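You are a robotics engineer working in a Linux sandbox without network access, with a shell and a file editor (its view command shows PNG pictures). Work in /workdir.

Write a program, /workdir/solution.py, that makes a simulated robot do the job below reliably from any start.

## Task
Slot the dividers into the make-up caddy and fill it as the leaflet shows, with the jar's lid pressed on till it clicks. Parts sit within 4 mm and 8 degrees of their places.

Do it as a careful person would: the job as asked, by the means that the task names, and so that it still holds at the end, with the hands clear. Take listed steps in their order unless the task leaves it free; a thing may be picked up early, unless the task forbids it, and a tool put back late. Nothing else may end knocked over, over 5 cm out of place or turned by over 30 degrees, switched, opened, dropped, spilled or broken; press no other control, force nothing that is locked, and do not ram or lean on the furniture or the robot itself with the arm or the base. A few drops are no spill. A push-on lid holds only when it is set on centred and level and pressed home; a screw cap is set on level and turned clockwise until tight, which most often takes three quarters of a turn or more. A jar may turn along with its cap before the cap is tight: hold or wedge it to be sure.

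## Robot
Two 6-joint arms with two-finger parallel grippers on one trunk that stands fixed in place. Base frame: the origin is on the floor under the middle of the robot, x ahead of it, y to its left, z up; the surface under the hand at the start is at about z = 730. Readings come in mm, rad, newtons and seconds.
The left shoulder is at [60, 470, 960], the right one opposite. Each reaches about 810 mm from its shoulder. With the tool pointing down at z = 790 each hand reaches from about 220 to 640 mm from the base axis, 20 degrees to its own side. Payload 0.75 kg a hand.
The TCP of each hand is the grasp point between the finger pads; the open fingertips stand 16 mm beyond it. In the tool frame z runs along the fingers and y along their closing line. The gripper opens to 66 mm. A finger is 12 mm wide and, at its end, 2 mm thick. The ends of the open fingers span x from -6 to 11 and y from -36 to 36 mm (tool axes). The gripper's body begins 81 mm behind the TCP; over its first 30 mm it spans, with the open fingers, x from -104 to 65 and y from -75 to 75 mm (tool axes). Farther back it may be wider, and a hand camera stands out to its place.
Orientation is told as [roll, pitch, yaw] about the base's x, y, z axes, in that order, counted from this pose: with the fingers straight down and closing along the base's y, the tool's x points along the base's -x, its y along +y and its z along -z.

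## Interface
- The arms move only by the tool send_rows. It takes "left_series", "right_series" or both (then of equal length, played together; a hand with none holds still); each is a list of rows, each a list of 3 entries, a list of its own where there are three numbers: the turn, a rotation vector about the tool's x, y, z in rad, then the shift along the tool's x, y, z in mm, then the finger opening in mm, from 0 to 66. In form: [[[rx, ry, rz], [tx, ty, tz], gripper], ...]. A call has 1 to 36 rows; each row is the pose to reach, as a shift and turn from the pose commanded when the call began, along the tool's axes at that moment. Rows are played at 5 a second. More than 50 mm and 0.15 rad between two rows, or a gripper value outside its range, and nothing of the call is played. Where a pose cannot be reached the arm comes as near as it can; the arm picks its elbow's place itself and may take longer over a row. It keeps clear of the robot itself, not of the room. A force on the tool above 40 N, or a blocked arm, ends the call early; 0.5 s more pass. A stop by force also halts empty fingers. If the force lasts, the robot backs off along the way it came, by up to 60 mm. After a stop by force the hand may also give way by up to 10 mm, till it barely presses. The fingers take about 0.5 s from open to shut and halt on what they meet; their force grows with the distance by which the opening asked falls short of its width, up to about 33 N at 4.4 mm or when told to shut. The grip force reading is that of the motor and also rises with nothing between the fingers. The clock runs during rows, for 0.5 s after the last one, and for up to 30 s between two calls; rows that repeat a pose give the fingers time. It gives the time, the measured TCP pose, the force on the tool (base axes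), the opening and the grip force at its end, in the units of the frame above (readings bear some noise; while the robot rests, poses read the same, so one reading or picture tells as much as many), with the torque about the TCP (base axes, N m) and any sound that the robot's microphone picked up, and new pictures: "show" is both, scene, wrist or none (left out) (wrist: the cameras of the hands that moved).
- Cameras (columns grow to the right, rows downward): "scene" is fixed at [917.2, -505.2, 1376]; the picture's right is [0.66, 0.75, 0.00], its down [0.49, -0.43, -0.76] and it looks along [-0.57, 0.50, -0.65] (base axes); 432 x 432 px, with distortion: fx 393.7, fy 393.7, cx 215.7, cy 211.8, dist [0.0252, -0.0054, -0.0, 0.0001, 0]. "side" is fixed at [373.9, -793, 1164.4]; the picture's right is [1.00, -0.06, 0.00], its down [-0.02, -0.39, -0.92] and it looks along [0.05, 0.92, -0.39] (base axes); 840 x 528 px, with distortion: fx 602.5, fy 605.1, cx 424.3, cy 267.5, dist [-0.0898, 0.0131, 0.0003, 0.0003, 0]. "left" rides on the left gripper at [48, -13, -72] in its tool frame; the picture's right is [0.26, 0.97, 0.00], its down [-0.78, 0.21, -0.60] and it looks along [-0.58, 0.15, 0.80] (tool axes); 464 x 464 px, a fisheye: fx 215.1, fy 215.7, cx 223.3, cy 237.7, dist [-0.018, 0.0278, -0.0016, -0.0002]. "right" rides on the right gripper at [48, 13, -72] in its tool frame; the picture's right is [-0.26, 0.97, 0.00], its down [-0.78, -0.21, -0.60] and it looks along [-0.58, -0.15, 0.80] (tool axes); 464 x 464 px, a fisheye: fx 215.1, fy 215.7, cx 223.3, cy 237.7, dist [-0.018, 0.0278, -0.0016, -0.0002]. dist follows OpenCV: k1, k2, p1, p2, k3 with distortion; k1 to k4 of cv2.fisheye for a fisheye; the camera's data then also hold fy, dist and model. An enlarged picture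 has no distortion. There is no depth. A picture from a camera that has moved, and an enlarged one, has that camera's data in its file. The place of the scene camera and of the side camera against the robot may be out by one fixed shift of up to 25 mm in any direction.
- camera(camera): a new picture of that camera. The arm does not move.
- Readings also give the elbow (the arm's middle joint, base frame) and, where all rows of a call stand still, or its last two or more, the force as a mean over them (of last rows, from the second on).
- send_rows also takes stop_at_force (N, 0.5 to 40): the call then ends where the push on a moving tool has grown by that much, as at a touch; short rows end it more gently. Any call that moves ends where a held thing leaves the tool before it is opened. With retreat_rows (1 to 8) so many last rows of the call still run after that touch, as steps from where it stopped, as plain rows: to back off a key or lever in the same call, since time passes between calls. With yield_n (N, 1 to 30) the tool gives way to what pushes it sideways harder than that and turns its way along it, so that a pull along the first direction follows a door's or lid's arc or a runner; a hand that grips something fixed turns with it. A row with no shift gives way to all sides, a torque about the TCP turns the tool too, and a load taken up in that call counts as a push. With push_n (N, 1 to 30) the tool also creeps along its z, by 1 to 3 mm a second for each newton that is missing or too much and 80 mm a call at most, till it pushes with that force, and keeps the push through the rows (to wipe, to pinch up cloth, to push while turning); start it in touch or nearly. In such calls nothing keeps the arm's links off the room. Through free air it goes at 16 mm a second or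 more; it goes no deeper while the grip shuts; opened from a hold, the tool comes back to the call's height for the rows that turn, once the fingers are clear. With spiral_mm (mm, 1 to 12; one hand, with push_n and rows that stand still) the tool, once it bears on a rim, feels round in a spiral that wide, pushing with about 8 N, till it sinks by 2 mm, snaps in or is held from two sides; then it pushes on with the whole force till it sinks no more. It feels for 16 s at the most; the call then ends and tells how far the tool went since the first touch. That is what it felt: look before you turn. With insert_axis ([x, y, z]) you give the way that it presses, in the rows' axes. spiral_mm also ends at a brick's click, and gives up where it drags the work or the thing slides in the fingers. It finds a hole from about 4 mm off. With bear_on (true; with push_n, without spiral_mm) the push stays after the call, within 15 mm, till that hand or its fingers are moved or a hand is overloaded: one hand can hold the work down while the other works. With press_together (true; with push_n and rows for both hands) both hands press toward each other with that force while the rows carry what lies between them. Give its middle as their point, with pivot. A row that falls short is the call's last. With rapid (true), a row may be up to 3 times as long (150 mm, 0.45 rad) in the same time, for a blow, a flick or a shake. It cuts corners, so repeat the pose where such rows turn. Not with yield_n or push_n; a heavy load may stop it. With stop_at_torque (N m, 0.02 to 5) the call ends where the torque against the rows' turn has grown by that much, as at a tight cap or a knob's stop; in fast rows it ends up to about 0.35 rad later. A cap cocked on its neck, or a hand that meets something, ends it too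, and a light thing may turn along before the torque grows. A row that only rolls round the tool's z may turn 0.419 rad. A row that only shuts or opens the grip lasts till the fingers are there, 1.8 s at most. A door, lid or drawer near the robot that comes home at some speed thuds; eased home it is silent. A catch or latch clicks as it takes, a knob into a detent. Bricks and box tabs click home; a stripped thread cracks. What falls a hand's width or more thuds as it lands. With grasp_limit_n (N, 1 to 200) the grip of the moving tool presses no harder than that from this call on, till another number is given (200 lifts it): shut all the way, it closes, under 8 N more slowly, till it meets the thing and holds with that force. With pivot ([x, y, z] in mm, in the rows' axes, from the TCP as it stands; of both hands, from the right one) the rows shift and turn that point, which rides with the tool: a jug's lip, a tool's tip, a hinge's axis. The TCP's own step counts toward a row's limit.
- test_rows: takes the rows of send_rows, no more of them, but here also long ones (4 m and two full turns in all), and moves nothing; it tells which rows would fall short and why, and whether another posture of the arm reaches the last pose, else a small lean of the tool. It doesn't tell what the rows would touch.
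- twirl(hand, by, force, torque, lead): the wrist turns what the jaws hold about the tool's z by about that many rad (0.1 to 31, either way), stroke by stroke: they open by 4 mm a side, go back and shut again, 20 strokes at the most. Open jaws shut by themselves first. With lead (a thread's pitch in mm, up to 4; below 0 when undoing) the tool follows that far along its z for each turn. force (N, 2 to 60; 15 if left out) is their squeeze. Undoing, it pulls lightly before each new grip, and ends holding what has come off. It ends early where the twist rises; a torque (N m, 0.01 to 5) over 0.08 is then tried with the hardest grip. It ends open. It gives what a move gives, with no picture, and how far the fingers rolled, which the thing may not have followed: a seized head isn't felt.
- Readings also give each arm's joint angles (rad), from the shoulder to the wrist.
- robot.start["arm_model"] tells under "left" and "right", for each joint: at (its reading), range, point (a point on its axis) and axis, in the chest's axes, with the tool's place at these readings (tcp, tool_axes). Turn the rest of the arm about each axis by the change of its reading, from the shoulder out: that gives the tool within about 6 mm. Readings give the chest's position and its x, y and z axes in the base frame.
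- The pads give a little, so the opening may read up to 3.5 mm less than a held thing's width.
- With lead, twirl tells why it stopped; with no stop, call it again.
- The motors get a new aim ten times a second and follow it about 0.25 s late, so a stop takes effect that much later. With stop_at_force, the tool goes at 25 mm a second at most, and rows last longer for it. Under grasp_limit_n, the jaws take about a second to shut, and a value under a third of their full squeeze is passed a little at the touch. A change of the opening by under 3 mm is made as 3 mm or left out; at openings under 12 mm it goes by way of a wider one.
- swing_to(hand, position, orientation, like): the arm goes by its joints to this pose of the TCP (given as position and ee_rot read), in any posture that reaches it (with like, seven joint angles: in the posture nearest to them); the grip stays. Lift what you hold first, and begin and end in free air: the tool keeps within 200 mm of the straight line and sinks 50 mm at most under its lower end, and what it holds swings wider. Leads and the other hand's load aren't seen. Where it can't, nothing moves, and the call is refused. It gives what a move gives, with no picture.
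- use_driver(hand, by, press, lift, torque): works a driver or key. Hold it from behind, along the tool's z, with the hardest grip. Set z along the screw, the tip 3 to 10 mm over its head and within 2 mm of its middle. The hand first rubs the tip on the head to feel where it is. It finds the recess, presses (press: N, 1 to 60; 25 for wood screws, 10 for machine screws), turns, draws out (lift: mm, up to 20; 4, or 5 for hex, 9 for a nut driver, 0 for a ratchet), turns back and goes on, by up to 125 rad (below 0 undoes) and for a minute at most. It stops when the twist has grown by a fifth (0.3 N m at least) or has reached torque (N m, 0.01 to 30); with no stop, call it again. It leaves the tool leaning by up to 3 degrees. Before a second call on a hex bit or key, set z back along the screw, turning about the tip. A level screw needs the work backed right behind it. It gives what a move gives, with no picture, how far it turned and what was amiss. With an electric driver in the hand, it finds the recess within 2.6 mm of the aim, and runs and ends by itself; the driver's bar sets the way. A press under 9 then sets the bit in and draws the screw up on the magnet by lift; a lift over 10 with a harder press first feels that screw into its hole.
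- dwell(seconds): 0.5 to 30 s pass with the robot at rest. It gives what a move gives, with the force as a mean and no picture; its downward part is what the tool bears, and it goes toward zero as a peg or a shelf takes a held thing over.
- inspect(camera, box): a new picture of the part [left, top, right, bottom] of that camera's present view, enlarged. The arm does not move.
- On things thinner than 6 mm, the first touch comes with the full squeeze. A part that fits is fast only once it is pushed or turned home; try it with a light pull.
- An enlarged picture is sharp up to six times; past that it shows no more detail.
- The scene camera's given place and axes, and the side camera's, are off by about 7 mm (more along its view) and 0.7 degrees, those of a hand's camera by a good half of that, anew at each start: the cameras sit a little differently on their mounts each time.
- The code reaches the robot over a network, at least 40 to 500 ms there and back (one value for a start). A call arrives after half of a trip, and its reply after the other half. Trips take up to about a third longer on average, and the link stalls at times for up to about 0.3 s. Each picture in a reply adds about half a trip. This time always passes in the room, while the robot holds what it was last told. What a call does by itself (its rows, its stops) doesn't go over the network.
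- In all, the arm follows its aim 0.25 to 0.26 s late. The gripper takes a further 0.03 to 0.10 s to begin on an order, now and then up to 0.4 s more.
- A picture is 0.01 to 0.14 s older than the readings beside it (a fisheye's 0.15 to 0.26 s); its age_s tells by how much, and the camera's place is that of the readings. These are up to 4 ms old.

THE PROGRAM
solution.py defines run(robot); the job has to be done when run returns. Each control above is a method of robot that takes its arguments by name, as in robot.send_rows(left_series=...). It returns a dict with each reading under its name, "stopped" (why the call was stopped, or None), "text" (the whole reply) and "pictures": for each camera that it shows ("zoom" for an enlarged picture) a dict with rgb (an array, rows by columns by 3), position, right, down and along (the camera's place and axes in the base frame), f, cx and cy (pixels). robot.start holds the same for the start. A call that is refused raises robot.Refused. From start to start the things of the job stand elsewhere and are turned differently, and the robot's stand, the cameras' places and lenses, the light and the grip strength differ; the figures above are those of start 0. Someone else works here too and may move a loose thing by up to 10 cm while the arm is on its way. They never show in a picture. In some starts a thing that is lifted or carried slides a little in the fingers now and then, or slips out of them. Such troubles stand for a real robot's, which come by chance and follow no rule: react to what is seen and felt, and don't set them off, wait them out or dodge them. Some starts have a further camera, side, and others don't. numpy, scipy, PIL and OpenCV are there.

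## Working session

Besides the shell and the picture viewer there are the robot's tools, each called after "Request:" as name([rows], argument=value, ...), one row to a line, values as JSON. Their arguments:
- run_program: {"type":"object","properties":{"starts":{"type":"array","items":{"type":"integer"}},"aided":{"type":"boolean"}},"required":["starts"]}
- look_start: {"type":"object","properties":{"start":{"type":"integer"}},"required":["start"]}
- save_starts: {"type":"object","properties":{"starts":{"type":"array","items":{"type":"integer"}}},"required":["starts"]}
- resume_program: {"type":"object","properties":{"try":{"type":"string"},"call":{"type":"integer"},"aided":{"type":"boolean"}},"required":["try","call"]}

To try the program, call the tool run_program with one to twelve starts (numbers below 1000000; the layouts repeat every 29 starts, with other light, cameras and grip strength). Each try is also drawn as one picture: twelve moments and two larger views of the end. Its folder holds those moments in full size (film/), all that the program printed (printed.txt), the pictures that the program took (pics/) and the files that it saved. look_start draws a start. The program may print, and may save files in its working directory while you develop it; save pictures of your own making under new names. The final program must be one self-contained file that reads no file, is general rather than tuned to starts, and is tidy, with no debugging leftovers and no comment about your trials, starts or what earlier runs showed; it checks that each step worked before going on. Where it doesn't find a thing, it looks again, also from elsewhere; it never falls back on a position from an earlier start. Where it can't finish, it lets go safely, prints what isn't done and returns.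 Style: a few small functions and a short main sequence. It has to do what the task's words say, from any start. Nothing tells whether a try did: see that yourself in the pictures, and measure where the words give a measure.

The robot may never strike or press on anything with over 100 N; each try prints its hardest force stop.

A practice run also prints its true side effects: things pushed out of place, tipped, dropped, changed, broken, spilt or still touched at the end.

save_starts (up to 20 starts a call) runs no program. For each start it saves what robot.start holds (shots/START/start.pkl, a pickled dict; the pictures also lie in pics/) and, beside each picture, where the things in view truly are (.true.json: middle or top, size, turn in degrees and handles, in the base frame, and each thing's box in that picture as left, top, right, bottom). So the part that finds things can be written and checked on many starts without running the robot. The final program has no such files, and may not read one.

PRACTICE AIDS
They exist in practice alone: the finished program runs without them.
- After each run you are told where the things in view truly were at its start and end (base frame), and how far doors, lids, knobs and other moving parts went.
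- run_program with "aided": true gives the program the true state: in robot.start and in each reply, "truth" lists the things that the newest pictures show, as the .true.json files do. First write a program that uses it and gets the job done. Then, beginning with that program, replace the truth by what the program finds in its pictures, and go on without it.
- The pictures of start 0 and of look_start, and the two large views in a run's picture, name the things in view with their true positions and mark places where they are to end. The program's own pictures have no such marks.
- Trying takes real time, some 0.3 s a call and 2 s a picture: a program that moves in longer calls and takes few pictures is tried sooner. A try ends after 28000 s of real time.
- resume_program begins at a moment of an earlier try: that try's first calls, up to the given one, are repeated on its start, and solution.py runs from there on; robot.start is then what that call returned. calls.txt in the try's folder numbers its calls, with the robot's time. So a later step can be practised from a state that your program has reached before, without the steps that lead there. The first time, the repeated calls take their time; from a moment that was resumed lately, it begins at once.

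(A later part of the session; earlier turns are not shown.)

```bash
cd /workdir; cat src/e_arm.py src/f_plan.py
```

```text
# ---------------------------------------------------------------- the arms

UPPER_ARM, FOREARM, HAND = (59.55, 0, 300), 300, 199.7
LOWEST, HIGHEST = np.array([-2.6, -1.5, 0.64, -1.9, 0.3, -2.8]), np.array([2.6, 1.15, 2.75, 1.9, 2.05, 2.8])
FRICTION = np.array([2.8, 9, 10, 4.5, 5.3, 3]) / 1e3
DRAG, GIVE = np.array([[0, 21, 0, 0, 0, 0], [0, 4.3, 3.4, 9.5, 8.7, 0]]) / 1e6
FIRST_DOUBT = block_diag(spread((25, 25, 4), (0.5, 0.5, 3)), np.eye(6) * (2 * DEG) ** 2, spread(1.5, 0.4))
RUN_UP = 0.004
FAST, BRISK, SLOW = 42, 14, 6


class Trouble(Exception):
    """A step did not go as planned."""


def forward(joints):
    """The tool's pose as seen from the shoulder."""
    waist, shoulder, elbow, twist, wrist, roll = np.moveaxis(joints, -1, 0)
    return (turn(z=waist) @ turn(y=shoulder) @ shift(*UPPER_ARM) @ turn(y=elbow) @ turn(z=twist)
            @ shift(z=FOREARM) @ turn(y=wrist) @ turn(z=roll) @ shift(z=HAND))


def backward(tool):
    """The joint angles for a tool pose; where that is out of reach, the arm stays a little bent."""
    x, y, z = np.moveaxis(apply(tool, -HAND * UP), -1, 0)
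    upper, kink = norm(UPPER_ARM), np.arctan2(UPPER_ARM[0], UPPER_ARM[2])
    bend = np.arccos(np.clip((x * x + y * y + z * z - upper ** 2 - FOREARM ** 2) / (2 * upper * FOREARM), -1, 0.94))
    slope = np.arctan2(np.hypot(x, y), z) - np.arctan2(FOREARM * np.sin(bend), upper + FOREARM * np.cos(bend))
    rest = turn(y=-slope - bend) @ turn(z=-np.arctan2(y, x)) @ tool
    return vector(np.arctan2(y, x), slope - kink, bend + kink, np.arctan2(rest[..., 1, 2], rest[..., 0, 2]),
                  np.arccos(rest[..., 2, 2].clip(-1, 1)), np.arctan2(rest[..., 2, 1], -rest[..., 2, 0]))


def lead(joints, trend, push=0):
    """How far the commands must lead the joints, against friction and weight, and to push down with a force."""
    heights = forward(joints + 1e-4 * np.eye(7, 6))[:, 2, 3]
    levers = (heights[:6] - heights[6]) / 1e-4
    return GIVE * (5.7 - push) * levers + trend * (FRICTION + DRAG * np.abs(levers))


def between(start, end, step=15):
    """Poses along the straight way from one pose to another."""
    change = offset(start, end)
    count = int(max(norm(change[:3]), 100 * norm(change[3:])) / step) + 1
    return nudged(start, np.outer(np.arange(1, count + 1) / count, change))


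class Arm:
    """One arm in the board's frame, with what the pictures have taught about its errors."""

    def __init__(self, robot, name, base):
        self.robot, self.name, self.side = robot, name, 1 if name == "left" else -1
        self.base, self.shoulder = base, shift(60, 470 * self.side, 960)
        self.errors, self.doubt = np.zeros(18), FIRST_DOUBT
        self.load, self.grip, self.hold, self.opening = None, None, pose(), 66
        self.read(robot.start)
        self.aim, self.trend = self.joints, np.zeros(6)
        self.command = self.joints + lead(self.joints, 0) * 0.75
        self.mount = inverse(self.shoulder @ forward(self.joints)) @ camera_pose(robot.start["pictures"][name])
        self.mount[:3, 3] = 48, -13 * self.side, -73.6

    @property
    def outward(self):
        return self.base[:3, 1] * self.side

    def read(self, reply):
        rot = Rotation.from_euler("xyz", reply[self.name + "_ee_rot"]).as_matrix() * (-1, 1, -1)
        self.joints = backward(inverse(self.shoulder) @ pose(rot, reply[self.name + "_position"]))
        self.width, self.report = reply[self.name + "_opening"], reply["text"]
        self.force = np.array(reply.get(self.name + "_mean force", reply[self.name + "_force"]))

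    def ends(self, errors):
        """The true pose of the shoulder, and the true tool as seen from the nominal one."""
        return nudged(self.base @ self.shoulder, errors[..., :6]), nudged(pose(), errors[..., 12:])

    def tool(self, joints=None, change=0):
        errors = self.errors + change
        shoulder, tip = self.ends(errors)
        return shoulder @ forward((self.joints if joints is None else joints) + errors[..., 6:12]) @ tip

    def solve(self, tool):
        shoulder, tip = self.ends(self.errors)
        return backward(inverse(shoulder) @ tool @ inverse(tip)) - self.errors[6:12]

    def sensitivity(self, joints):
        """The camera's pose, and how that changes with the arm's errors."""
        cameras = self.tool(joints, 1e-5 * np.eye(19, 18)) @ self.mount
        return cameras[-1], np.array([offset(cameras[-1], camera) for camera in cameras[:-1]]).T / 1e-5

    def view(self, picture, joints):
        camera, slopes = self.sensitivity(joints)
        jaws = Thing("jaws", fingers(self.width) + palm(self.width, self.side)[:2], inverse(self.mount))
        load = [self.load.moved(jaws.pose @ self.hold)] if self.load else []
        return View(picture, camera, slopes @ self.doubt @ slopes.T, [jaws] + load)

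    def learn(self, view, cov, joints):
        """Updates the arm's errors from a camera pose that was fitted to a picture."""
        camera, slopes = self.sensitivity(joints)
        gain = self.doubt @ slopes.T @ inverse(view.cov)
        self.errors = self.errors + gain @ offset(camera, view.pose)
        self.doubt = self.doubt - gain @ (view.cov - cov) @ gain.T

    def forget(self, travel):
        """Lets the doubt grow with the joints' travel."""
        drift = block_diag(spread(0.3, 0.01), np.eye(6) * (0.03 * DEG) ** 2, spread(0.5, 0.12))
        self.doubt = self.doubt + drift * min(0.1 + 2 * travel, 1)

    def find_mount(self, pictures):
        """Finds the camera's place on the gripper from pictures of the open fingers."""
        tips, steps = Thing("fingers", fingers(66), DOWN), []
        rest = Thing("knuckles and backdrop", palm(66, self.side)[:2] + [Drum(900, 50, 900, 60, WHITE)], DOWN)
        tips.cov = spread(1e-3, 1e-3)
        for picture in pictures:
            view = View(picture, DOWN @ self.mount, spread(3, 0.25))
            fit([view], [tips], [rest], (8, 4, 2, 1.2))
            steps.append(offset(self.mount, DOWN @ view.pose))
        self.mount = nudged(self.mount, np.median(steps, 0))

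    def send(self, commands):
        steps = [offset(pose(), step) for step in inverse(forward(self.command)) @ forward(commands)]
        rows = [[step[3:].tolist(), step[:3].tolist(), float(self.opening)] for step in steps]
        reply = self.robot.send_rows(**{self.name + "_series": rows})
        self.command = commands[-1]
        self.read(reply)
        if reply["stopped"]:
            self.command = self.aim = self.joints
            raise Trouble(reply["stopped"])

    def follow(self, path, pace):
        """Goes through joint positions, easing in and out, at up to pace mm a row."""
        commands, costs, self.trend = [self.command], [0], np.zeros(6)
        self.forget(norm(path[-1] - self.aim))
        for joints in path:
            change = offset(forward(self.aim), forward(joints))
            self.trend = (self.trend * (self.trend * (joints - self.aim) > 0) + (joints - self.aim) / RUN_UP).clip(-1, 1)
            commands += [at + lead(at, self.trend) for at in (self.aim, joints)]
            costs += [30 * norm(commands[-2] - commands[-3]), max(norm(change[:3]), 330 * norm(change[3:])) / pace]
            self.aim = joints
        clock = np.cumsum(np.array(costs) + 1e-6)
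        ticks = clock[-1] * (1 - np.cos(np.linspace(0, np.pi, int(clock[-1] * np.pi / 2) + 3)[1:])) / 2
        rows = vector(*[np.interp(ticks, clock, angles) for angles in np.transpose(commands)])
        for first in range(0, len(rows), 36):
            self.send(rows[first:first + 36])

    def line(self, target, pace):
        self.follow(self.solve(between(self.tool(self.aim), target)), pace)

    def settle(self, gain=1.0):
        """Notes how far the free arm has come to rest off its aim, so that the next move makes up for it."""
        self.command = self.command + gain * (self.joints - self.aim)

    def approach(self, target, out, play):
        """Comes to a pose against a direction, and again till the readings are within play of it."""
        goal, probe = self.solve(target), self.hold[:3, 3] if self.load else np.zeros(3)
        for attempt in range(4):
            *way, before = self.solve(between(self.tool(self.aim), shift(*8 * out) @ target))
            self.follow([*way, before - RUN_UP * np.sign(goal - before), goal], BRISK)
            self.settle(1 / (1.3 + attempt / 2))
            miss = apply(self.tool(), probe) - apply(target, probe)
            if norm(miss - 0.6 * out * (miss @ out)) < play:
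                return

    def push(self, force):
        self.send(np.linspace(self.command, self.aim + lead(self.aim, self.trend, force), 4)[1:])

    def set_jaws(self, opening):
        self.opening = opening
        self.send(np.array([self.command] * 3))

    def snap(self):
        """A picture, taken once the arm has come to rest."""
        time.sleep(0.3)
        return self.robot.camera(camera=self.name)["pictures"][self.name]

    def zoom(self, points):
        """An enlarged picture of some points."""
        view = self.view(self.robot.start["pictures"][self.name], self.joints)
        pixels = view.project(points)
        half = np.clip(np.ptp(pixels, axis=0).max() / 2 + 20, 40, 130)
        middle = ((pixels.min(0) + pixels.max(0)) / 2).clip(half + 20, len(view.rgb) - half - 20)
        frame = np.r_[middle - half, middle + half].astype(int).tolist()
        return self.robot.inspect(camera=self.name, box=frame)["pictures"]["zoom"]

    def over(self, point):
        """The joint angles that hold the tool straight down at a point, or as near to it as the arm reaches."""
        x, y, _ = point - apply(self.base, self.shoulder[:3, 3])
        return self.solve(shift(*point) @ turn(z=(np.arctan2(y, x) + np.pi / 2) / 2) @ DOWN)

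    def body(self):
        return Thing("hand", fingers(self.width) + palm(self.width, self.side), self.tool())


# ---------------------------------------------------------------- planning

PADS = np.array([3, 0, 10])
LEANS = np.r_[-140:-70:15, -72:73:8, 80:141:15] * DEG
Grip = namedtuple("Grip", "x z width opening")

GRIPS = {
    "short divider": [Grip(x, 22, 5, 20) for x in (-16, 16, -44, 44)],
    "handle divider": [Grip(x, z, 6, 24) for x, z in ((0, 87), (-38, 82), (38, 82))],
    "cotton pad jar": [Grip(0, z, 54, 66) for z in (44, 14)],
    "toner bottle": [Grip(0, 106, 26, 42), Grip(0, 72, 54, 66), Grip(0, 35, 54, 66)],
    "brush stand": [Grip(0, z, 56, 66) for z in (45, 14)],
    "jar lid": [Grip(0, 22, 18, 34), Grip(0, 9, 56, 66)],
    "blusher brush": [Grip(0, z, 12, 40) for z in (68, 86, 46, 20)],
    "cold cream jar": [Grip(0, z, 55, 66) for z in (46, 14)],
    "cologne bottle": [Grip(0, 70, 26, 40), Grip(0, 35, 52, 66), Grip(0, 16, 52, 66)],
    "lipstick holder": [Grip(0, z, 58, 66) for z in (44, 14)],
    "gold lipstick": [Grip(0, z, 20, 30) for z in (53, 59, 35, 16)],
}


def spins(name):
    """The turns about its own axis that leave a part's shape the same."""
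    count = {"short divider": 2, "handle divider": 2, "lipstick holder": 4}.get(name, 24)
    return turn(z=np.arange(count) * 2 * np.pi / count)


@cache
def hand_feelers(width, opening, side):
    """Points on the open hand, and on its fingers when shut to a width."""
    return np.vstack([Thing("hand", [solid]).feelers for solid in fingers(width) + fingers(opening) + palm(opening, side)])


@cache
def grasps(name):
    """All grips and leans in which the hand fits round a part, with the tool's pose on the part."""
    found = []
    for grip in GRIPS[name]:
        tools = shift(grip.x, 0, grip.z) @ turn(y=np.pi - LEANS) @ shift(*-PADS)
        gaps = clearance(apply(tools, hand_feelers(grip.width + 4, grip.opening, 1)), [Thing(name, SHAPES[name])])
        found += [(grip, lean, tool) for lean, tool, gap in zip(LEANS, tools, gaps) if gap > 0.5]
    grips, leans, tools = zip(*found)
    return grips, np.array(leans), np.array(tools)


def crowding(gap):
    return np.where(gap > 0.3, 3 / np.maximum(gap, 0.3), np.inf)


def strain(arm, tools):
    """How near tool poses are to the joints' limits; inf beyond them."""
    joints = arm.solve(tools)
    room = np.minimum(joints - LOWEST, HIGHEST - joints).min(-1)
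    return np.where(room > 0, 0.2 / (np.abs(room) + 0.15) + 0.1 * (joints[..., 3::2] ** 2).sum(-1), np.inf)


def effort(arm, tools, grip, out, obstacles):
    """How awkward it is to come to tool poses against a direction; inf where it cannot be done."""
    ways = shift(*np.outer(out, (0, 30, 90)))[:, None] @ tools
    costs = strain(arm, ways).max(0)
    costs[(tools[:, :3, 2] @ out > -0.25) | (np.abs(tools[:, :3, 1] @ out) > 0.55)] = np.inf
    sound = costs < np.inf
    if sound.any():
        points = apply(ways[:2, sound], hand_feelers(grip.width, grip.opening, arm.side))
        costs[sound] += crowding(clearance(points, obstacles).min(0))
    return costs


def passing(givers, takers):
    """How awkward it is for two hands, in these poses on a part, to hold it at once."""
    outline = Thing("hand", [plate(solid.corners[:, ::2], (-9, 9), BLACK) for solid in fingers(0)[1:] + palm(0, 1)[1:]])
    points = np.unique(outline.feelers * (1, 0, 1), axis=0)
    return 3 + 4 * crowding(clearance(apply(inverse(givers) @ takers, points), [outline]) - 4)


@cache
def handovers(name):
    tools = grasps(name)[2]
    return passing(tools[:, None, None], turn(z=[0, np.pi])[:, None] @ tools).min(1)


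def free_spots(part, obstacles):
    """Poses on the mat where a part can be stood for a while."""
    poses = shift(*np.mgrid[-320:321:20, -120:121:20].reshape(2, -1))
    standing = [thing for thing in obstacles if thing.name not in ("table", "board")]
    room = clearance(apply(poses, np.outer((10, 25, 60), UP)), standing, 70.0) - part.high[0]
    room -= norm(poses[:, :2, 3] - (0, -100), axis=1) / 10
    spots = []
    while len(spots) < 4 and room.max() > 0 and part.name in STABLE:
        spots.append(poses[room.argmax()])
        room[norm(poses[:, :2, 3] - spots[-1][:2, 3], axis=1) < 70] = 0
    return [spot @ turn(z=angle * DEG) for spot in spots for angle in ((0, 30, 60) if "holder" in part.name else (0,))]


def meeting(arms, tools):
    """A pose in the air where both hands, in these poses on a part, get at it from their own sides."""
    poses = arms[0].base @ shift(400, 0, BOARD_TOP + 240) @ pose(Rotation.random(3000, DICE).as_matrix())
    poses = poses @ shift(*-tools[0][:3, 3])
    costs = 0
    for arm, tool in zip(arms, tools):
        pointing = (inverse(arm.base) @ poses @ tool)[:, :3, 2]
        costs += strain(arm, poses @ tool) + pointing @ (0, 3 * arm.side, 1)
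    return poses[costs.argmin()]


class Route:
    """The easiest way for a part to one of some goals: straight there, or changing grip on the mat or in the air."""

    def __init__(self, arms, part, goals, obstacles):
        self.arms, self.part, self.goals, self.obstacles = arms, part, goals, obstacles
        self.grips, leans, self.tools = grasps(part.name)
        self.spins, self.spots = spins(part.name), None
        blind = ((leans - 25 * DEG) / (40 * DEG)) ** 2 + [0.2 * GRIPS[part.name].index(grip) for grip in self.grips]
        self.to_go = {arm: np.min([self.efforts(arm, goal) for goal in goals], (0, 2)) + blind for arm in arms}

    def efforts(self, arm, at, out=UP, extra=()):
        """The effort of holding the part at a pose, by grasp and spin."""
        costs = []
        for grip in dict.fromkeys(self.grips):
            tools = at @ self.spins @ self.tools[[one is grip for one in self.grips], None]
            costs.append(effort(arm, tools.reshape(-1, 4, 4), grip, out, [*self.obstacles, *extra]))
        return np.concatenate(costs).reshape(-1, len(self.spins))

    def add_detours(self):
        poses = free_spots(self.part, self.obstacles)
        tables = [{arm: self.efforts(arm, at).min(1) for arm in self.arms} for at in poses]
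        for arm, other in [self.arms, self.arms[::-1]] * 3:
            onward = [2 + min((table[taker] + self.to_go[taker]).min() for taker in self.arms) for table in tables]
            by_air = (handovers(self.part.name) + self.to_go[other]).min(1)
            self.to_go[arm] = np.min([self.to_go[arm], by_air] + [table[arm] + rest for table, rest in zip(tables, onward)], 0)
        self.spots = list(zip(poses, onward))

    def choose(self, offers):
        """The cheapest offer. Detours are weighed only if the straight way is hard."""
        best = min(offers(), key=lambda offer: offer[0])
        if self.spots is None and best[0] > 5:
            self.add_detours()
            return self.choose(offers)
        return best

    def grasp(self, giver=None):
        """The cost, arm, grip, tool pose on the part and way out for taking it, from a giver if there is one."""
        def offers():
            for arm in [arm for arm in self.arms if arm is not giver]:
                out, extra = (arm.outward, [giver.body()]) if giver else (UP, [])
                costs = self.efforts(arm, self.part.pose, out, extra) + self.to_go[arm][:, None]
                index, spin = np.unravel_index(costs.argmin(), costs.shape)
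                yield costs.min(), arm, self.grips[index], self.spins[spin] @ self.tools[index], out
        return self.choose(offers)

    def next_stop(self, arm, other, grip):
        """The cost, kind and pose of the next stop for the part in an arm's hand."""
        held = inverse(arm.hold)

        def offers():
            for at, onward in [(goal, 0) for goal in self.goals] + (self.spots or []):
                costs = effort(arm, at @ self.spins @ held, grip, UP, self.obstacles)
                yield costs.min() + onward, "spot" if onward else "goal", at @ self.spins[costs.argmin()]
            if self.spots is not None:
                takers = turn(z=np.arctan2(-held[0, 1], held[1, 1]) + [0, np.pi])[:, None] @ self.tools
                costs = passing(held, takers) + self.to_go[other]
                yield costs.min(), "air", meeting((arm, other), (held, takers.reshape(-1, 4, 4)[costs.argmin()]))
        return self.choose(offers)
```

```bash
cd /workdir; cat src/g_bench.py src/h_skills.py src/i_main.py
```

```text
# ---------------------------------------------------------------- the work bench

LOOKOUTS = np.array([(300, -50, 270), (330, 130, 240), (120, 120, 240), (100, -50, 240)])
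WIDE = (14, 8, 4, 2, 1.2)
RACKED = [("short divider", shift(-218) @ turn(z=np.pi / 2)), ("short divider", shift(-268) @ turn(z=np.pi / 2)),
          ("handle divider", shift(-318) @ turn(z=np.pi / 2)), ("blusher brush", shift(325, 115))]
LOOSE = ["toner bottle", "brush stand", "jar lid", "lipstick holder", "cotton pad jar", "cold cream jar",
         "cologne bottle"] + ["gold lipstick"] * 4


def leeway(thing):
    """How far a resting thing may lie from where it was last seen."""
    if tilt(thing.pose) > 4 * DEG:
        return spread((1.5, 1.5, 0.5), 1.5)
    size = {"board": 0.01, "socket": 0.01, "tray": 0.6}.get(thing.name, 1.5)
    return spread((size, size, 0.03), (0.03, 0.03, size / 2))


class Bench:
    """Both arms and all that stands on the table, in the board's frame."""

    def __init__(self, robot):
        pictures = list(robot.start["pictures"].values())
        base = inverse(find_board(pictures))
        self.arms = [Arm(robot, name, base) for name in ("left", "right")]
        self.table, self.trunk, self.leaflet, self.board, socket, self.tray = (
            Thing(name, SHAPES[name]) for name in ("table", "trunk", "leaflet", "board", "socket", "tray"))
        self.trunk.pose, self.tray.pose = base, shift(y=45)
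        self.lost = [self.leaflet] + [Thing(name, SHAPES[name]) for name in LOOSE]
        self.parts = [Thing(name, SHAPES[name], at) for name, at in RACKED] + self.lost[1:]
        self.scenery, self.fixtures = [self.table, self.trunk, self.leaflet], [self.board, socket, self.tray]
        self.seated = {}
        shots = [(arm, robot.start["pictures"][arm.name], arm.joints) for arm in self.arms] + self.tour()
        self.trunk.pose = inverse(find_board(pictures + [picture for _, picture, _ in shots]))
        for arm in self.arms:
            arm.base = self.trunk.pose
            arm.find_mount([picture for taker, picture, _ in shots if taker is arm])
        for arm, picture, joints in shots:
            arm.doubt = arm.doubt + FIRST_DOUBT / 10
            self.register(arm, picture, joints, WIDE)
        self.survey(shots)

    def known(self, things):
        return [thing for thing in things if thing not in self.lost]

    def obstacles(self, *leave_out):
        return [thing for thing in self.known(self.scenery + self.fixtures + self.parts) if thing not in leave_out]

    def other(self, arm):
        return self.arms[arm is self.arms[0]]

    def register(self, arm, picture, joints, blurs=(7, 3, 1.2)):
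        """Fits a picture's camera and the resting things that it shows. Returns the view and each thing's match."""
        other = self.other(arm)
        things = [thing for thing in self.known(self.fixtures + self.parts) if thing not in (arm.load, other.load)]
        cover = self.known(self.scenery) + [other.body()] + ([other.load.moved(other.tool() @ other.hold)] if other.load else [])
        for attempt in range(4):
            view, twins = arm.view(picture, joints), [thing.moved(thing.pose, leeway(thing)) for thing in things]
            view.pose = nudged(view.pose, DICE.multivariate_normal(np.zeros(6), view.cov) * (attempt > 1))
            matches = fit([view], twins, cover, WIDE if attempt else blurs)
            if matches[view].share > 0.55:
                arm.learn(view, matches[view].cov, joints)
                for thing, twin in zip(things, twins):
                    if matches[twin].share > 0.45 and matches[twin].count > 20:
                        thing.pose = twin.pose
                for part, (base, seat) in self.seated.items():
                    part.pose = base.pose @ seat
                view.cov = 4 * matches[view].cov
                break
            arm.forget(1)
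        else:
            view = arm.view(picture, joints)
        return view, {thing: matches[twin] for thing, twin in zip(things, twins)}

    def tour(self):
        """Pictures from above the whole table, each time from somewhat different places."""
        shots = []
        for arm in self.arms:
            self.park(self.other(arm))
            for point in LOOKOUTS * (-arm.side, 1, 1) + DICE.uniform(-25, 25, (4, 3)) * (1, 1, 0):
                self.travel(arm, arm.over(point))
                shots.append((arm, arm.snap(), arm.joints))
        self.park(arm)
        return shots

    def survey(self, shots=None):
        """Checks that all parts are where they were, and looks for those that are not, in up to three tours."""
        views = []
        for _ in range(3):
            for arm, picture, joints in shots or self.tour():
                arm.forget(1)
                views.append(self.register(arm, picture, joints, (4, 2, 1.2))[0])
            for part in self.known(self.parts):
                if not any(arm.load is part for arm in self.arms) and not shown(views, part, self.obstacles(part)):
                    self.lost.append(part)
            for thing in search(views, self.lost, self.obstacles()) if self.lost else ():
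                self.lost.remove(thing)
            if not self.lost:
                return
            shots = None

    def look(self, arm):
        return self.register(arm, arm.snap(), arm.joints)

    def examine(self, arm, part):
        """Finds a part's whole pose, as seen from one arm and checked from the other, also where it has slid."""
        other, (own, _) = self.other(arm), self.look(arm)
        holder = other if other.load else arm
        tool = holder.tool()
        start = tool @ holder.hold if holder.load else part.pose
        second, _ = self.register(other, other.zoom(part.moved(start).corners()), other.joints)
        second.cov, own.cov = second.cov + spread(0.3, 0.03), spread(1e-3, 1e-4)
        own.riders, second.riders, best = (), (), (-1, None, None)
        for slide in [np.zeros(6), *DICE.normal(size=(12, 6)) * (4, 0, 5, 0, 0.2, 0)]:
            slid = tool @ nudged(shift(*PADS), slide) @ shift(*-PADS) @ inverse(tool) @ start
            twin = part.moved(slid, spread((2, 1, 2), (0.7, 3, 0.7), tool))
            matches = fit([own, second], [twin], self.obstacles(part) + [arm.body(), other.body()], (8, 4, 2, 1.2))
            best = max(best, (matches[twin].share - 0.04 * slide.any(), twin.pose, matches), key=lambda option: option[0])
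            if all(best[2][view].share > 0.55 or best[2][view].count < 15 for view in (own, second)):
                break
        part.pose = best[1]
        if holder.load:
            holder.hold = inverse(tool) @ part.pose
        self.dbg = [f"{m.share:.2f}/{m.count}" for m in best[2].values()], own, second, start
        return best[0]

    def watch(self, arm, part, tool):
        """Brings the other arm's camera to where it sees best a part that this arm will hold at a tool pose."""
        watcher, at = self.other(arm), part.moved(tool @ arm.hold)
        x, y, _ = at.centre() - apply(watcher.base, watcher.shoulder[:3, 3])
        heading, lean = np.mgrid[-45:46:15, 30:61:15].reshape(2, -1) * DEG
        tools = (shift(*at.centre()) @ turn(z=np.arctan2(y, x) + heading) @ turn(y=-lean)
                 @ shift(z=220) @ turn(y=np.pi + 12 * DEG) @ shift(x=-30))
        costs = strain(watcher, tools) + (35 - self.clearance(watcher, tools))
        cover = self.obstacles(part) + [arm.body().moved(tool)]
        for index, eye in enumerate((tools @ watcher.mount)[:, :3, 3]):
            lines = apply(at.pose, part.feelers) - eye
            hidden = trace(cover, eye, unit(lines))[0] < norm(lines, axis=1)
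            costs[index] += 4 * hidden.mean() - 1.5 * abs(unit(lines[0]) @ tool[:3, 1])
        self.travel(watcher, watcher.solve(tools[costs.argmin()]))
        self.look(watcher)

    def clearance(self, arm, tools):
        """How clear a hand and its load are of everything else at some tool poses."""
        points = hand_feelers(arm.grip.width if arm.load else arm.opening, arm.grip.opening if arm.load else arm.opening, arm.side)
        if arm.load:
            points = np.vstack([points, apply(arm.hold, arm.load.feelers)])
        return clearance(apply(tools, points), self.obstacles(arm.load) + [self.other(arm).body()], 35.0)

    def travel(self, arm, goal):
        """Goes to some joint angles, on a way that is high enough to keep clear of everything."""
        ends, options = arm.tool(np.array([arm.aim, goal])), []
        for level in range(60, 341, 40):
            stops = [arm.aim, *arm.solve(shift(z=(level - ends[:, 2, 3]).clip(0)) @ ends).clip(LOWEST, HIGHEST), goal]
            path = np.vstack([np.linspace(a, b, int(14 * np.abs(b - a).max()) + 2)[1:] for a, b in zip(stops, stops[1:])])
            options.append((((35 - self.clearance(arm, arm.tool(path))) ** 3).sum() + 2 * level, path))
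        arm.follow(min(options, key=lambda option: option[0])[1], FAST)
        arm.settle()

    def park(self, arm):
        home = arm.over(apply(arm.base, (300, 450 * arm.side, 1030)))
        if norm(home - arm.aim) > 0.3:
            self.travel(arm, home)

    def standoff(self, arm, tool, out):
        """The nearest pose along a way out at which the hand and its load are well clear."""
        tools = shift(*np.outer(out, np.arange(20, 141, 10))) @ tool
        return tools[np.r_[self.clearance(arm, tools[:-1]) > 16, True].argmax()]


# ---------------------------------------------------------------- skills

Step = namedtuple("Step", "part base seat depth play force")


def misfit(part, goal):
    """How far a part is from a pose: the largest shift of a corner, at the best of its spins."""
    if len(spins(part.name)) > 4:
        ends = np.outer((0, part.high[2]), UP)
        return norm(apply(part.pose, ends) - apply(goal, ends), axis=1).max()
    return norm(part.corners() - part.moved(goal @ spins(part.name)).corners(), axis=2).max(1).min()


def past_fingers(tool, out):
    """The direction nearest to a way out in which open fingers slide past what is between them."""
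    return unit(out - tool[:3, 1] * (out @ tool[:3, 1]))


def let_go(bench, arm, out):
    arm.load.pose, arm.load = arm.tool() @ arm.hold, None
    arm.set_jaws(arm.grip.opening)
    arm.line(bench.standoff(arm, arm.tool(), past_fingers(arm.tool(), out)), BRISK)


def sight(bench, arm, part, least):
    share = bench.examine(arm, part) if bench.other(arm).load else bench.look(arm)[1][part].share
    if share < least:
        raise Trouble(f"the {part.name} is not where it was")


def take(bench, route, giver=None):
    """Takes a part from where it rests, or out of a giver's hand. Returns the arm that holds it."""
    part = route.part
    cost, arm, grip, grasp, out = route.grasp(giver)
    if cost == np.inf:
        raise Trouble(f"no hand can get at the {part.name}")
    if not giver:
        bench.park(bench.other(arm))
    arm.grip, arm.opening, out = grip, grip.opening, past_fingers(part.pose @ grasp, out)
    bench.travel(arm, arm.solve(bench.standoff(arm, part.pose @ grasp, out)))
    sight(bench, arm, part, 0.45)
    arm.approach(shift(*-10 * out) @ bench.standoff(arm, part.pose @ grasp, out), out, 1.5)
    arm.line(part.pose @ grasp, BRISK)
    sight(bench, arm, part, 0.3)
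    if norm(offset(arm.tool(), part.pose @ grasp)[:3]) > 2:
        arm.settle(0.7)
        arm.approach(part.pose @ grasp, out, 1.5)
    hold = inverse(arm.tool()) @ part.pose
    arm.set_jaws(0)
    if not -4.5 < arm.width - grip.width < 3:
        raise Trouble(f"the fingers shut to {arm.width} mm on the {part.name}")
    arm.load, arm.hold = part, shift(y=-apply(hold, (grip.x, 0, grip.z))[1]) @ hold
    if giver:
        let_go(bench, giver, giver.outward)
        bench.park(giver)
    else:
        arm.line(bench.standoff(arm, arm.tool(), UP), BRISK)
    return arm


def put(bench, arm, step):
    """Lowers a held part into its seat, and tries afresh if it catches on the rim."""
    part = arm.load

    def tool(height):
        return shift(z=height) @ step.base.pose @ step.seat @ inverse(arm.hold)

    bench.travel(arm, arm.solve(bench.standoff(arm, tool(step.depth), UP)))
    bench.watch(arm, part, tool(step.depth))
    bench.examine(arm, part)
    for _ in range(8):
        arm.approach(tool(step.depth + 3), UP, 2)
        bench.examine(arm, part)
        if misfit(part, tool(step.depth + 3) @ arm.hold) > step.play:
            arm.approach(tool(step.depth + 3), UP, step.play)
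        if sink(bench, arm, step, tool):
            let_go(bench, arm, UP)
            bench.examine(arm, part)
            return
        arm.line(tool(step.depth + 10), BRISK)
    raise Trouble(f"the {part.name} does not go into its place")


def sink(bench, arm, step, tool):
    if step.depth > 12:
        arm.line(tool(step.depth - 6), SLOW)
        if arm.tool()[2, 3] > tool(step.depth - 3)[2, 3]:
            return False
        bench.examine(arm, step.part)
        if misfit(step.part, tool(step.depth - 6) @ arm.hold) > 3.5 + step.play:
            return False
    arm.line(tool(-1), SLOW)
    for force in range(4, step.force + 1, 4):
        if "click" in arm.report or step.force < 20 and arm.tool()[2, 3] < tool(1)[2, 3]:
            break
        arm.push(force)
    bench.examine(arm, step.part)
    arm.push(0)
    return True


def move(bench, step):
    """Brings a part to its seat, by way of the mat or the other hand where need be."""
    part = step.part
    route = Route(bench.arms, part, [step.base.pose @ step.seat], bench.obstacles(part))
    arm = take(bench, route)
    for _ in range(5):
        cost, kind, at = route.next_stop(arm, bench.other(arm), arm.grip)
        if cost == np.inf:
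            break
        if kind == "goal":
            arm.hold = arm.hold @ inverse(at) @ route.goals[0]
            put(bench, arm, step)
            self_dbg = misfit(part, step.base.pose @ step.seat), (inverse(step.base.pose) @ part.pose)[:3, 3], tilt(part.pose) / DEG
            if step.play < 1:
                bench.seated[part] = step.base, step.seat
            else:
                part.pose = upright(part.pose)
                part.pose[2, 3] = 6
            return self_dbg
        if kind == "spot":
            put(bench, arm, Step(part, bench.board, at, 0, 3, 0))
        else:
            bench.travel(arm, arm.solve(at @ inverse(arm.hold)))
            bench.look(arm)
        arm = take(bench, route, arm if arm.load else None)
    raise Trouble(f"no way was found for the {part.name}")


# ---------------------------------------------------------------- the job

def leaflet_steps(bench):
    first, second, handle, brush, toner, stand, lid, holder, jar, cream, cologne, *lipsticks = bench.parts

    def cell(part, column, row):
        return Step(part, bench.tray, shift(76 * column, 35.5 * row, 6), 36, 1.2, 0)

    return [Step(first, bench.tray, shift(38, 0, 6) @ turn(z=np.pi / 2), 26, 0.7, 12),
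            Step(second, bench.tray, shift(-38, 0, 6) @ turn(z=np.pi / 2), 26, 0.7, 12),
            Step(handle, bench.tray, shift(0, 0, 6), 36, 0.7, 12),
            cell(stand, -1, 1), cell(jar, 1, 1), cell(toner, 0, 1),
            Step(lid, jar, shift(z=52), 6, 0.7, 32), Step(brush, stand, shift(z=10), 46, 0.8, 0),
            cell(holder, -1, -1), cell(cream, 1, -1), cell(cologne, 0, -1)] + [
        Step(lipstick, holder, shift(x, y, 10), 42, 0.5, 0) for lipstick, (x, y) in zip(lipsticks, WELLS)]


def run(robot):
    bench = Bench(robot)
    for step in leaflet_steps(bench):
        move(bench, step)
```

```bash
cd /workdir; cat dev/build.sh dev/z_dev.py dev/fake.py dev/ov.py dev/world.py
```

```text
#!/bin/bash
# build.sh            -> final file;  build.sh dev [state.pkl] [extra.py] -> with harness
cd /workdir
if [ "$1" = dev ]; then
  ( echo "import os; os.environ['OPENBLAS_NUM_THREADS']='1'"; cat src/*.py; echo "RESUME='${2:+/workdir/runs/$2}'"; cat dev/z_dev.py $3 ) > solution.py
else cat src/*.py > solution.py; fi
python -m py_compile solution.py && rm -rf __pycache__


# ================= development harness =================
import pickle, os, traceback
cv2.setNumThreads(1)
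np.set_printoptions(precision=1, suppress=True, linewidth=220)
class Dev: calls=0; log=None; rec=None; t=0; pics=0; truth=None; overlay=True; bench=None
def say(*a): print(f'[{Dev.calls} {Dev.t:.0f}s c{time.process_time():.0f}]',*a,file=Dev.log,flush=True)
def short(t): return t.name.replace('cotton ','').replace('cold ','').replace('lipstick holder','holder').replace('brush stand','stand').replace('jar lid','lid').split()[0][:5]
def six(o): return f'{o[:3]}{o[3:]/DEG}'
class Recorder:
    def __init__(s,robot):
        s.robot=robot; s.start=robot.start; s.Refused=robot.Refused; s.keep('start',{},robot.start)
    def keep(s,name,kw,r):
        Dev.t=r.get('time_s',Dev.t); Dev.truth=r.get('truth',Dev.truth)
        if Dev.rec:
            d=dict(r); d['pictures']={k:{**{a:b for a,b in p.items() if a!='rgb'},'png':cv2.imencode('.png',p['rgb'])[1]} for k,p in r.get('pictures',{}).items()}
            pickle.dump((name,kw,d),Dev.rec); Dev.rec.flush()
    def __getattr__(s,name):
        def call(**kw):
            r=getattr(s.robot,name)(**kw); Dev.calls+=1; s.keep(name,kw,r); return r
        return call
def wrap(owner,name,after=None,before=None):
    f=owner[name] if isinstance(owner,dict) else getattr(owner,name)
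    def g(*a,**k):
        pre=before(*a,**k) if before else None
        r=f(*a,**k)
        if after: after(r,pre,*a,**k)
        return r
    owner.__setitem__(name,g) if isinstance(owner,dict) else setattr(owner,name,g)
def overlay(view,things,others,tag):
    if not Dev.overlay: return
    k=2 if view.fisheye else 1; im=cv2.resize(view.rgb,None,fx=k,fy=k,interpolation=cv2.INTER_CUBIC)
    e=Edges(view,things,others,3); p,m,w=e.match(things,0.9)
    for u,ww in zip(e.pixels,w): cv2.circle(im,tuple((((u+.5)*k-.5)*16).round().astype(int).tolist()),20,(0,255,0) if ww>0.12 else (255,0,0),-1,cv2.LINE_AA,4)
    os.makedirs('ov',exist_ok=True); cv2.imwrite(f'ov/{Dev.calls}{tag}.jpg',im[...,::-1])
def _sent(r,pre,arm,commands):
    extra=[l for l in arm.report.split('\n') if not l.startswith(('time_s','left_','right_','chest','left joints','right joints'))]
    say(f'   {arm.name[0]} {len(commands)}r at',arm.tool()[:3,3],'off',six(offset(arm.tool(arm.aim),arm.tool())),'F',arm.force,'w',arm.width,*extra)
wrap(Arm,'send',_sent)
def _reg(r,pre,b,arm,picture,joints,*blurs):
    v,m=r; cam,poses=pre; n=sum(x.count for x in m.values()); sh=sum(x.share*(x.count+1) for x in m.values())/(n+1)
    mv=lambda t:offset(poses[t],t.pose)[:3]
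    say(f'  look {arm.name[0]}{"" if v.fisheye else " zoom"} {sh:.2f}/{n}',six(offset(cam,v.pose)),' '.join(f'{short(t)} {m[t].share:.2f}/{m[t].count}'+(str(mv(t)) if norm(mv(t))>1.2 else '') for t in m if m[t].count>15 and (m[t].share<.6 or norm(mv(t))>1.2)))
    if joints is arm.joints: overlay(v,list(m),b.known(b.scenery),'')
wrap(Bench,'register',_reg,lambda b,arm,p,j,*bl:(arm.tool(j)@arm.mount,{t:t.pose for t in b.fixtures+b.parts}))
def _exam(r,pre,b,arm,part):
    ms,own,second,start=b.dbg
    say('  exam',*ms[1:],six(offset(start,part.pose)),'part at',part.pose[:3,3],'tilt',part.pose[:2,2]/DEG,'yaw %.1f'%(np.arctan2(part.pose[1,0],part.pose[0,0])/DEG))
    for v,tag in ((own,'a'),(second,'b')): overlay(v,b.known(b.fixtures+b.parts),b.known(b.scenery)+[a.body() for a in b.arms],tag)
wrap(Bench,'examine',_exam)
wrap(Bench,'survey',lambda r,pre,b,*a:say('SURVEY lost',[t.name for t in b.lost],' '.join(f'{short(t)}{t.pose[:3,3].round().astype(int)}'+(f't{tilt(t.pose)/DEG:.0f}' if tilt(t.pose)>.03 else '') for t in b.parts+[b.leaflet])))
wrap(Route,'grasp',lambda r,pre,R,*a:say(f' grasp {R.part.name} cost {r[0]:.1f}',r[1].name,r[2],'lean %.0f'%np.degrees(np.arctan2(-r[3][2,0],-r[3][2,2]))))
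wrap(Route,'next_stop',lambda r,pre,R,*a:say(f' next {r[1]} cost {r[0]:.1f}',r[2][:3,3]))
class Saver(pickle.Pickler):
    def persistent_id(s,o): return 'ROBOT' if isinstance(o,Recorder) else o.__name__ if isinstance(o,type) and globals().get(o.__name__) is o else None
def _move(b,step):
    Dev.bench=b; say('MOVE',step.part.name)
    b.dbg=None
    with open(f'state{Dev.calls}.pkl','wb') as f: Saver(f).dump(b)
wrap(globals(),'move',lambda r,pre,b,step:say('DONE',step.part.name,*[np.round(x,1) for x in r or ()]),_move)
def load_state(path,robot):
    class Loader(pickle.Unpickler):
        def persistent_load(s,n): return robot if n=='ROBOT' else globals()[n]
    b=Loader(open(path,'rb')).load()
    for t in b.scenery+b.fixtures+b.parts: at=t.pose; t.__dict__.clear() if False else None; t.__dict__.pop('skin',0); t.__dict__.pop('feelers',0); t.__init__(t.name,SHAPES[t.name],at)
    return b
real_run=run
def run(robot,record=True):
    Dev.log=Dev.log or open('log.txt','w'); Dev.rec=open('rec.pkl','wb') if record else None
    robot=Recorder(robot)
    if RESUME:
        def init(b,robot): b.__dict__.update(load_state(RESUME,robot).__dict__)
        Bench.__init__=init; Dev.calls=int(RESUME.split('state')[-1][:-4])
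    try: real_run(robot)
    except Exception: say(traceback.format_exc()); print(traceback.format_exc()[-600:])
    print(f'calls {Dev.calls} t {Dev.t:.0f} cpu {time.process_time():.0f}')
"""kinematic stand-in for the robot with rendered pictures: python fake.py START"""
from world import *
import io
RESUME=''
exec(open('/workdir/dev/z_dev.py').read())
class Fake:
    class Refused(Exception): pass
    def __init__(s,n):
        s.Bi,s.fixed,s.parts=world(n); s.s0=truth.start(n); s.start=s.s0; s.t=0; s.rng=np.random.default_rng(n)
        s.arms={h:Arm(s,h,s.Bi) for h in ('left','right')}
        for a in s.arms.values(): a.errors[6:12]=s.rng.normal(0,.015,6); a.cmd=forward(a.command); a.width=66
        s.start=s.reply(); s.start['pictures']={'scene':s.s0['pictures']['scene'],**{h:s.render(h) for h in s.arms}}
    def reply(s):
        r=dict(stopped=None,text='',time_s=s.t,pictures={})
        for h,a in s.arms.items():
            T=a.shoulder@forward(a.joints); r[h+'_position']=T[:3,3]; r[h+'_ee_rot']=Rotation.from_matrix(T[:3,:3]*(-1,1,-1)).as_euler('xyz'); r[h+'_opening']=a.width; r[h+'_force']=[0,0,0]
            if a.load and a.load.name=='jar lid' and a.load.pose[2,3]<60 and abs(a.load.pose[0,3]-76)<9: r['text']='sound: a click'
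        return r
    def render(s,h,box=None):
        a=s.arms[h]; p=dict(s.s0['pictures'][h]); C=a.shoulder@forward(a.joints)@a.mount
        p.update(position=C[:3,3],right=C[:3,0],down=C[:3,1],along=C[:3,2])
        if box:
            r=View(p,pose(),None).rays(np.reshape(box,(2,2))*1.); u=r[:,:2]/r[:,2:]; f=464/np.ptp(u,axis=0).max(); p.update(f=f,fy=f,cx=-f*u[0,0],cy=-f*u[0,1],model='pin')
        v=View(p,a.tool()@a.mount,None); px=vector(*np.meshgrid(np.arange(464),np.arange(464)))
        d,c,_=v.expect(s.fixed+s.parts+[Thing('j',fingers(a.width)+palm(a.width,a.side)[:2],a.tool())]+[b.body() for b in s.arms.values() if b is not a],px)
        p['rgb']=cv2.GaussianBlur(c.reshape(464,464,3),(0,0),.7).clip(0,255).astype(np.uint8); return p
    def camera(s,camera): return dict(pictures={camera:s.render(camera)})
    def inspect(s,camera,box): return dict(pictures={'zoom':s.render(camera,box)})
    def send_rows(s,**kw):
        (k,rows),=kw.items(); a=s.arms[k.split('_')[0]]; C=a.cmd; assert len(rows)<=36
        for w,t,g in rows:
            T=C@pose(Rotation.from_rotvec(w).as_matrix(),t); o=offset(a.cmd,T); assert norm(o[:3])<=50 and norm(o[3:])<=.15,o; a.cmd=T
            q=backward(T); a.joints=np.clip(a.joints,q-lead(q,1),q-lead(q,-1))
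            if a.load and not all(b.load is a.load for b in s.arms.values()): a.load.pose=a.tool()@a.hold
            pts=apply(a.tool(),hand_feelers(round(a.width),round(a.width),a.side))
            if a.load: pts=np.vstack([pts,apply(a.load.pose,a.load.feelers)])
            for t in s.fixed+s.parts+[b.body() for b in s.arms.values() if b is not a]:
                if t is not a.load and not (a.load and (a.load.name,t.name) in (('gold lipstick','lipstick holder'),('blusher brush','brush stand'),('jar lid','cotton pad jar'))) and clearance(pts,[t])<-3.5: say('!!HIT',t.name,clearance(pts,[t]).round(1))
        if g==0 and not a.load:
            p=min(s.parts,key=lambda p:clearance(apply(a.tool(),PADS[None]),[p])); a.load=p; a.hold=inverse(a.tool())@p.pose
            z=apply(inverse(a.hold),PADS)[2]; a.width=min(GRIPS[p.name],key=lambda g:abs(g.z-z)).width-1
        elif g>0: a.load=None; a.width=g
        s.t+=.2*len(rows)+.7; return s.reply()
n=int(sys.argv[1]); os.makedirs(f'/tmp/fake{n}',exist_ok=True); os.chdir(f'/tmp/fake{n}'); time.sleep=lambda s:None
run(Fake(n),False)
import sys,cv2,numpy as np
# ov.py run size cols call...
run,size,cols=sys.argv[1],int(sys.argv[2]),int(sys.argv[3]); ims=[]
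for c in sys.argv[4:]:
    r=run
    if ':' in c: r,c=c.split(':')
    im=cv2.imread(f'/workdir/runs/{r}/ov/{c}.jpg'); im=cv2.resize(im,(size,size),interpolation=cv2.INTER_AREA); cv2.putText(im,c,(5,20),0,.7,(0,255,255),2); ims.append(im)
while len(ims)%cols: ims.append(ims[0]*0)
cv2.imwrite('/workdir/view/a.png',np.vstack([np.hstack(ims[i:i+cols]) for i in range(0,len(ims),cols)]))
from lab import *
NAMES=['short divider']*2+['handle divider','cotton pad jar','toner bottle','brush stand','jar lid','blusher brush','cold cream jar','cologne bottle','lipstick holder']+['gold lipstick']*4
def true_pose(t,Bi):
    th=Thing(t['name'],SHAPES[t['name']]); c=apply(Bi,np.array(t['centre'],float)); yaw=t['yaw']*DEG+np.arctan2(Bi[1,0],Bi[0,0])
    if t['tilt']==0: return shift(c[0],c[1],t['foot_top_z'][0]-740)@turn(z=yaw)
    d=np.array([np.sign(c[0]),0,0]) if abs(c[0])-360>abs(c[1])-160 else np.array([0,np.sign(c[1]),0])
    if t['tilt']>45:
        e=np.array([np.cos(yaw),np.sin(yaw),0]); d=e*np.sign(e@d)
    return shift(*c)@turn(*(np.cross(UP,d)*t['tilt']*DEG))@turn(z=yaw)@shift(*-th.middle)
def world(s):
    T=truth.things(s)
    if s+29<40:
        for t in truth.things(s+29):
            if not any(o['name']==t['name'] and norm(np.subtract(o['centre'],t['centre']))<15 for o in T): pass
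    Bi=inverse(true_board(T)); parts=[]
    for n in dict.fromkeys(NAMES):
        ps=[Thing(n,SHAPES[n],true_pose(t,Bi)) for t in T if t['name']==n]
        parts+=sorted(ps,key=lambda p:-p.pose[0,3])
    ly=260
    for p in parts:
        if p.name=='toner bottle' and tilt(p.pose)>1: ly=p.centre()[1]+(52 if s%29!=21 else 10)
    fixed=[Thing(n,SHAPES[n],p) for n,p in (('table',pose()),('trunk',Bi),('board',pose()),('socket',pose()),('leaflet',shift(0,ly,-10)),('tray',shift(0,45)))]
    return Bi,fixed,parts
```

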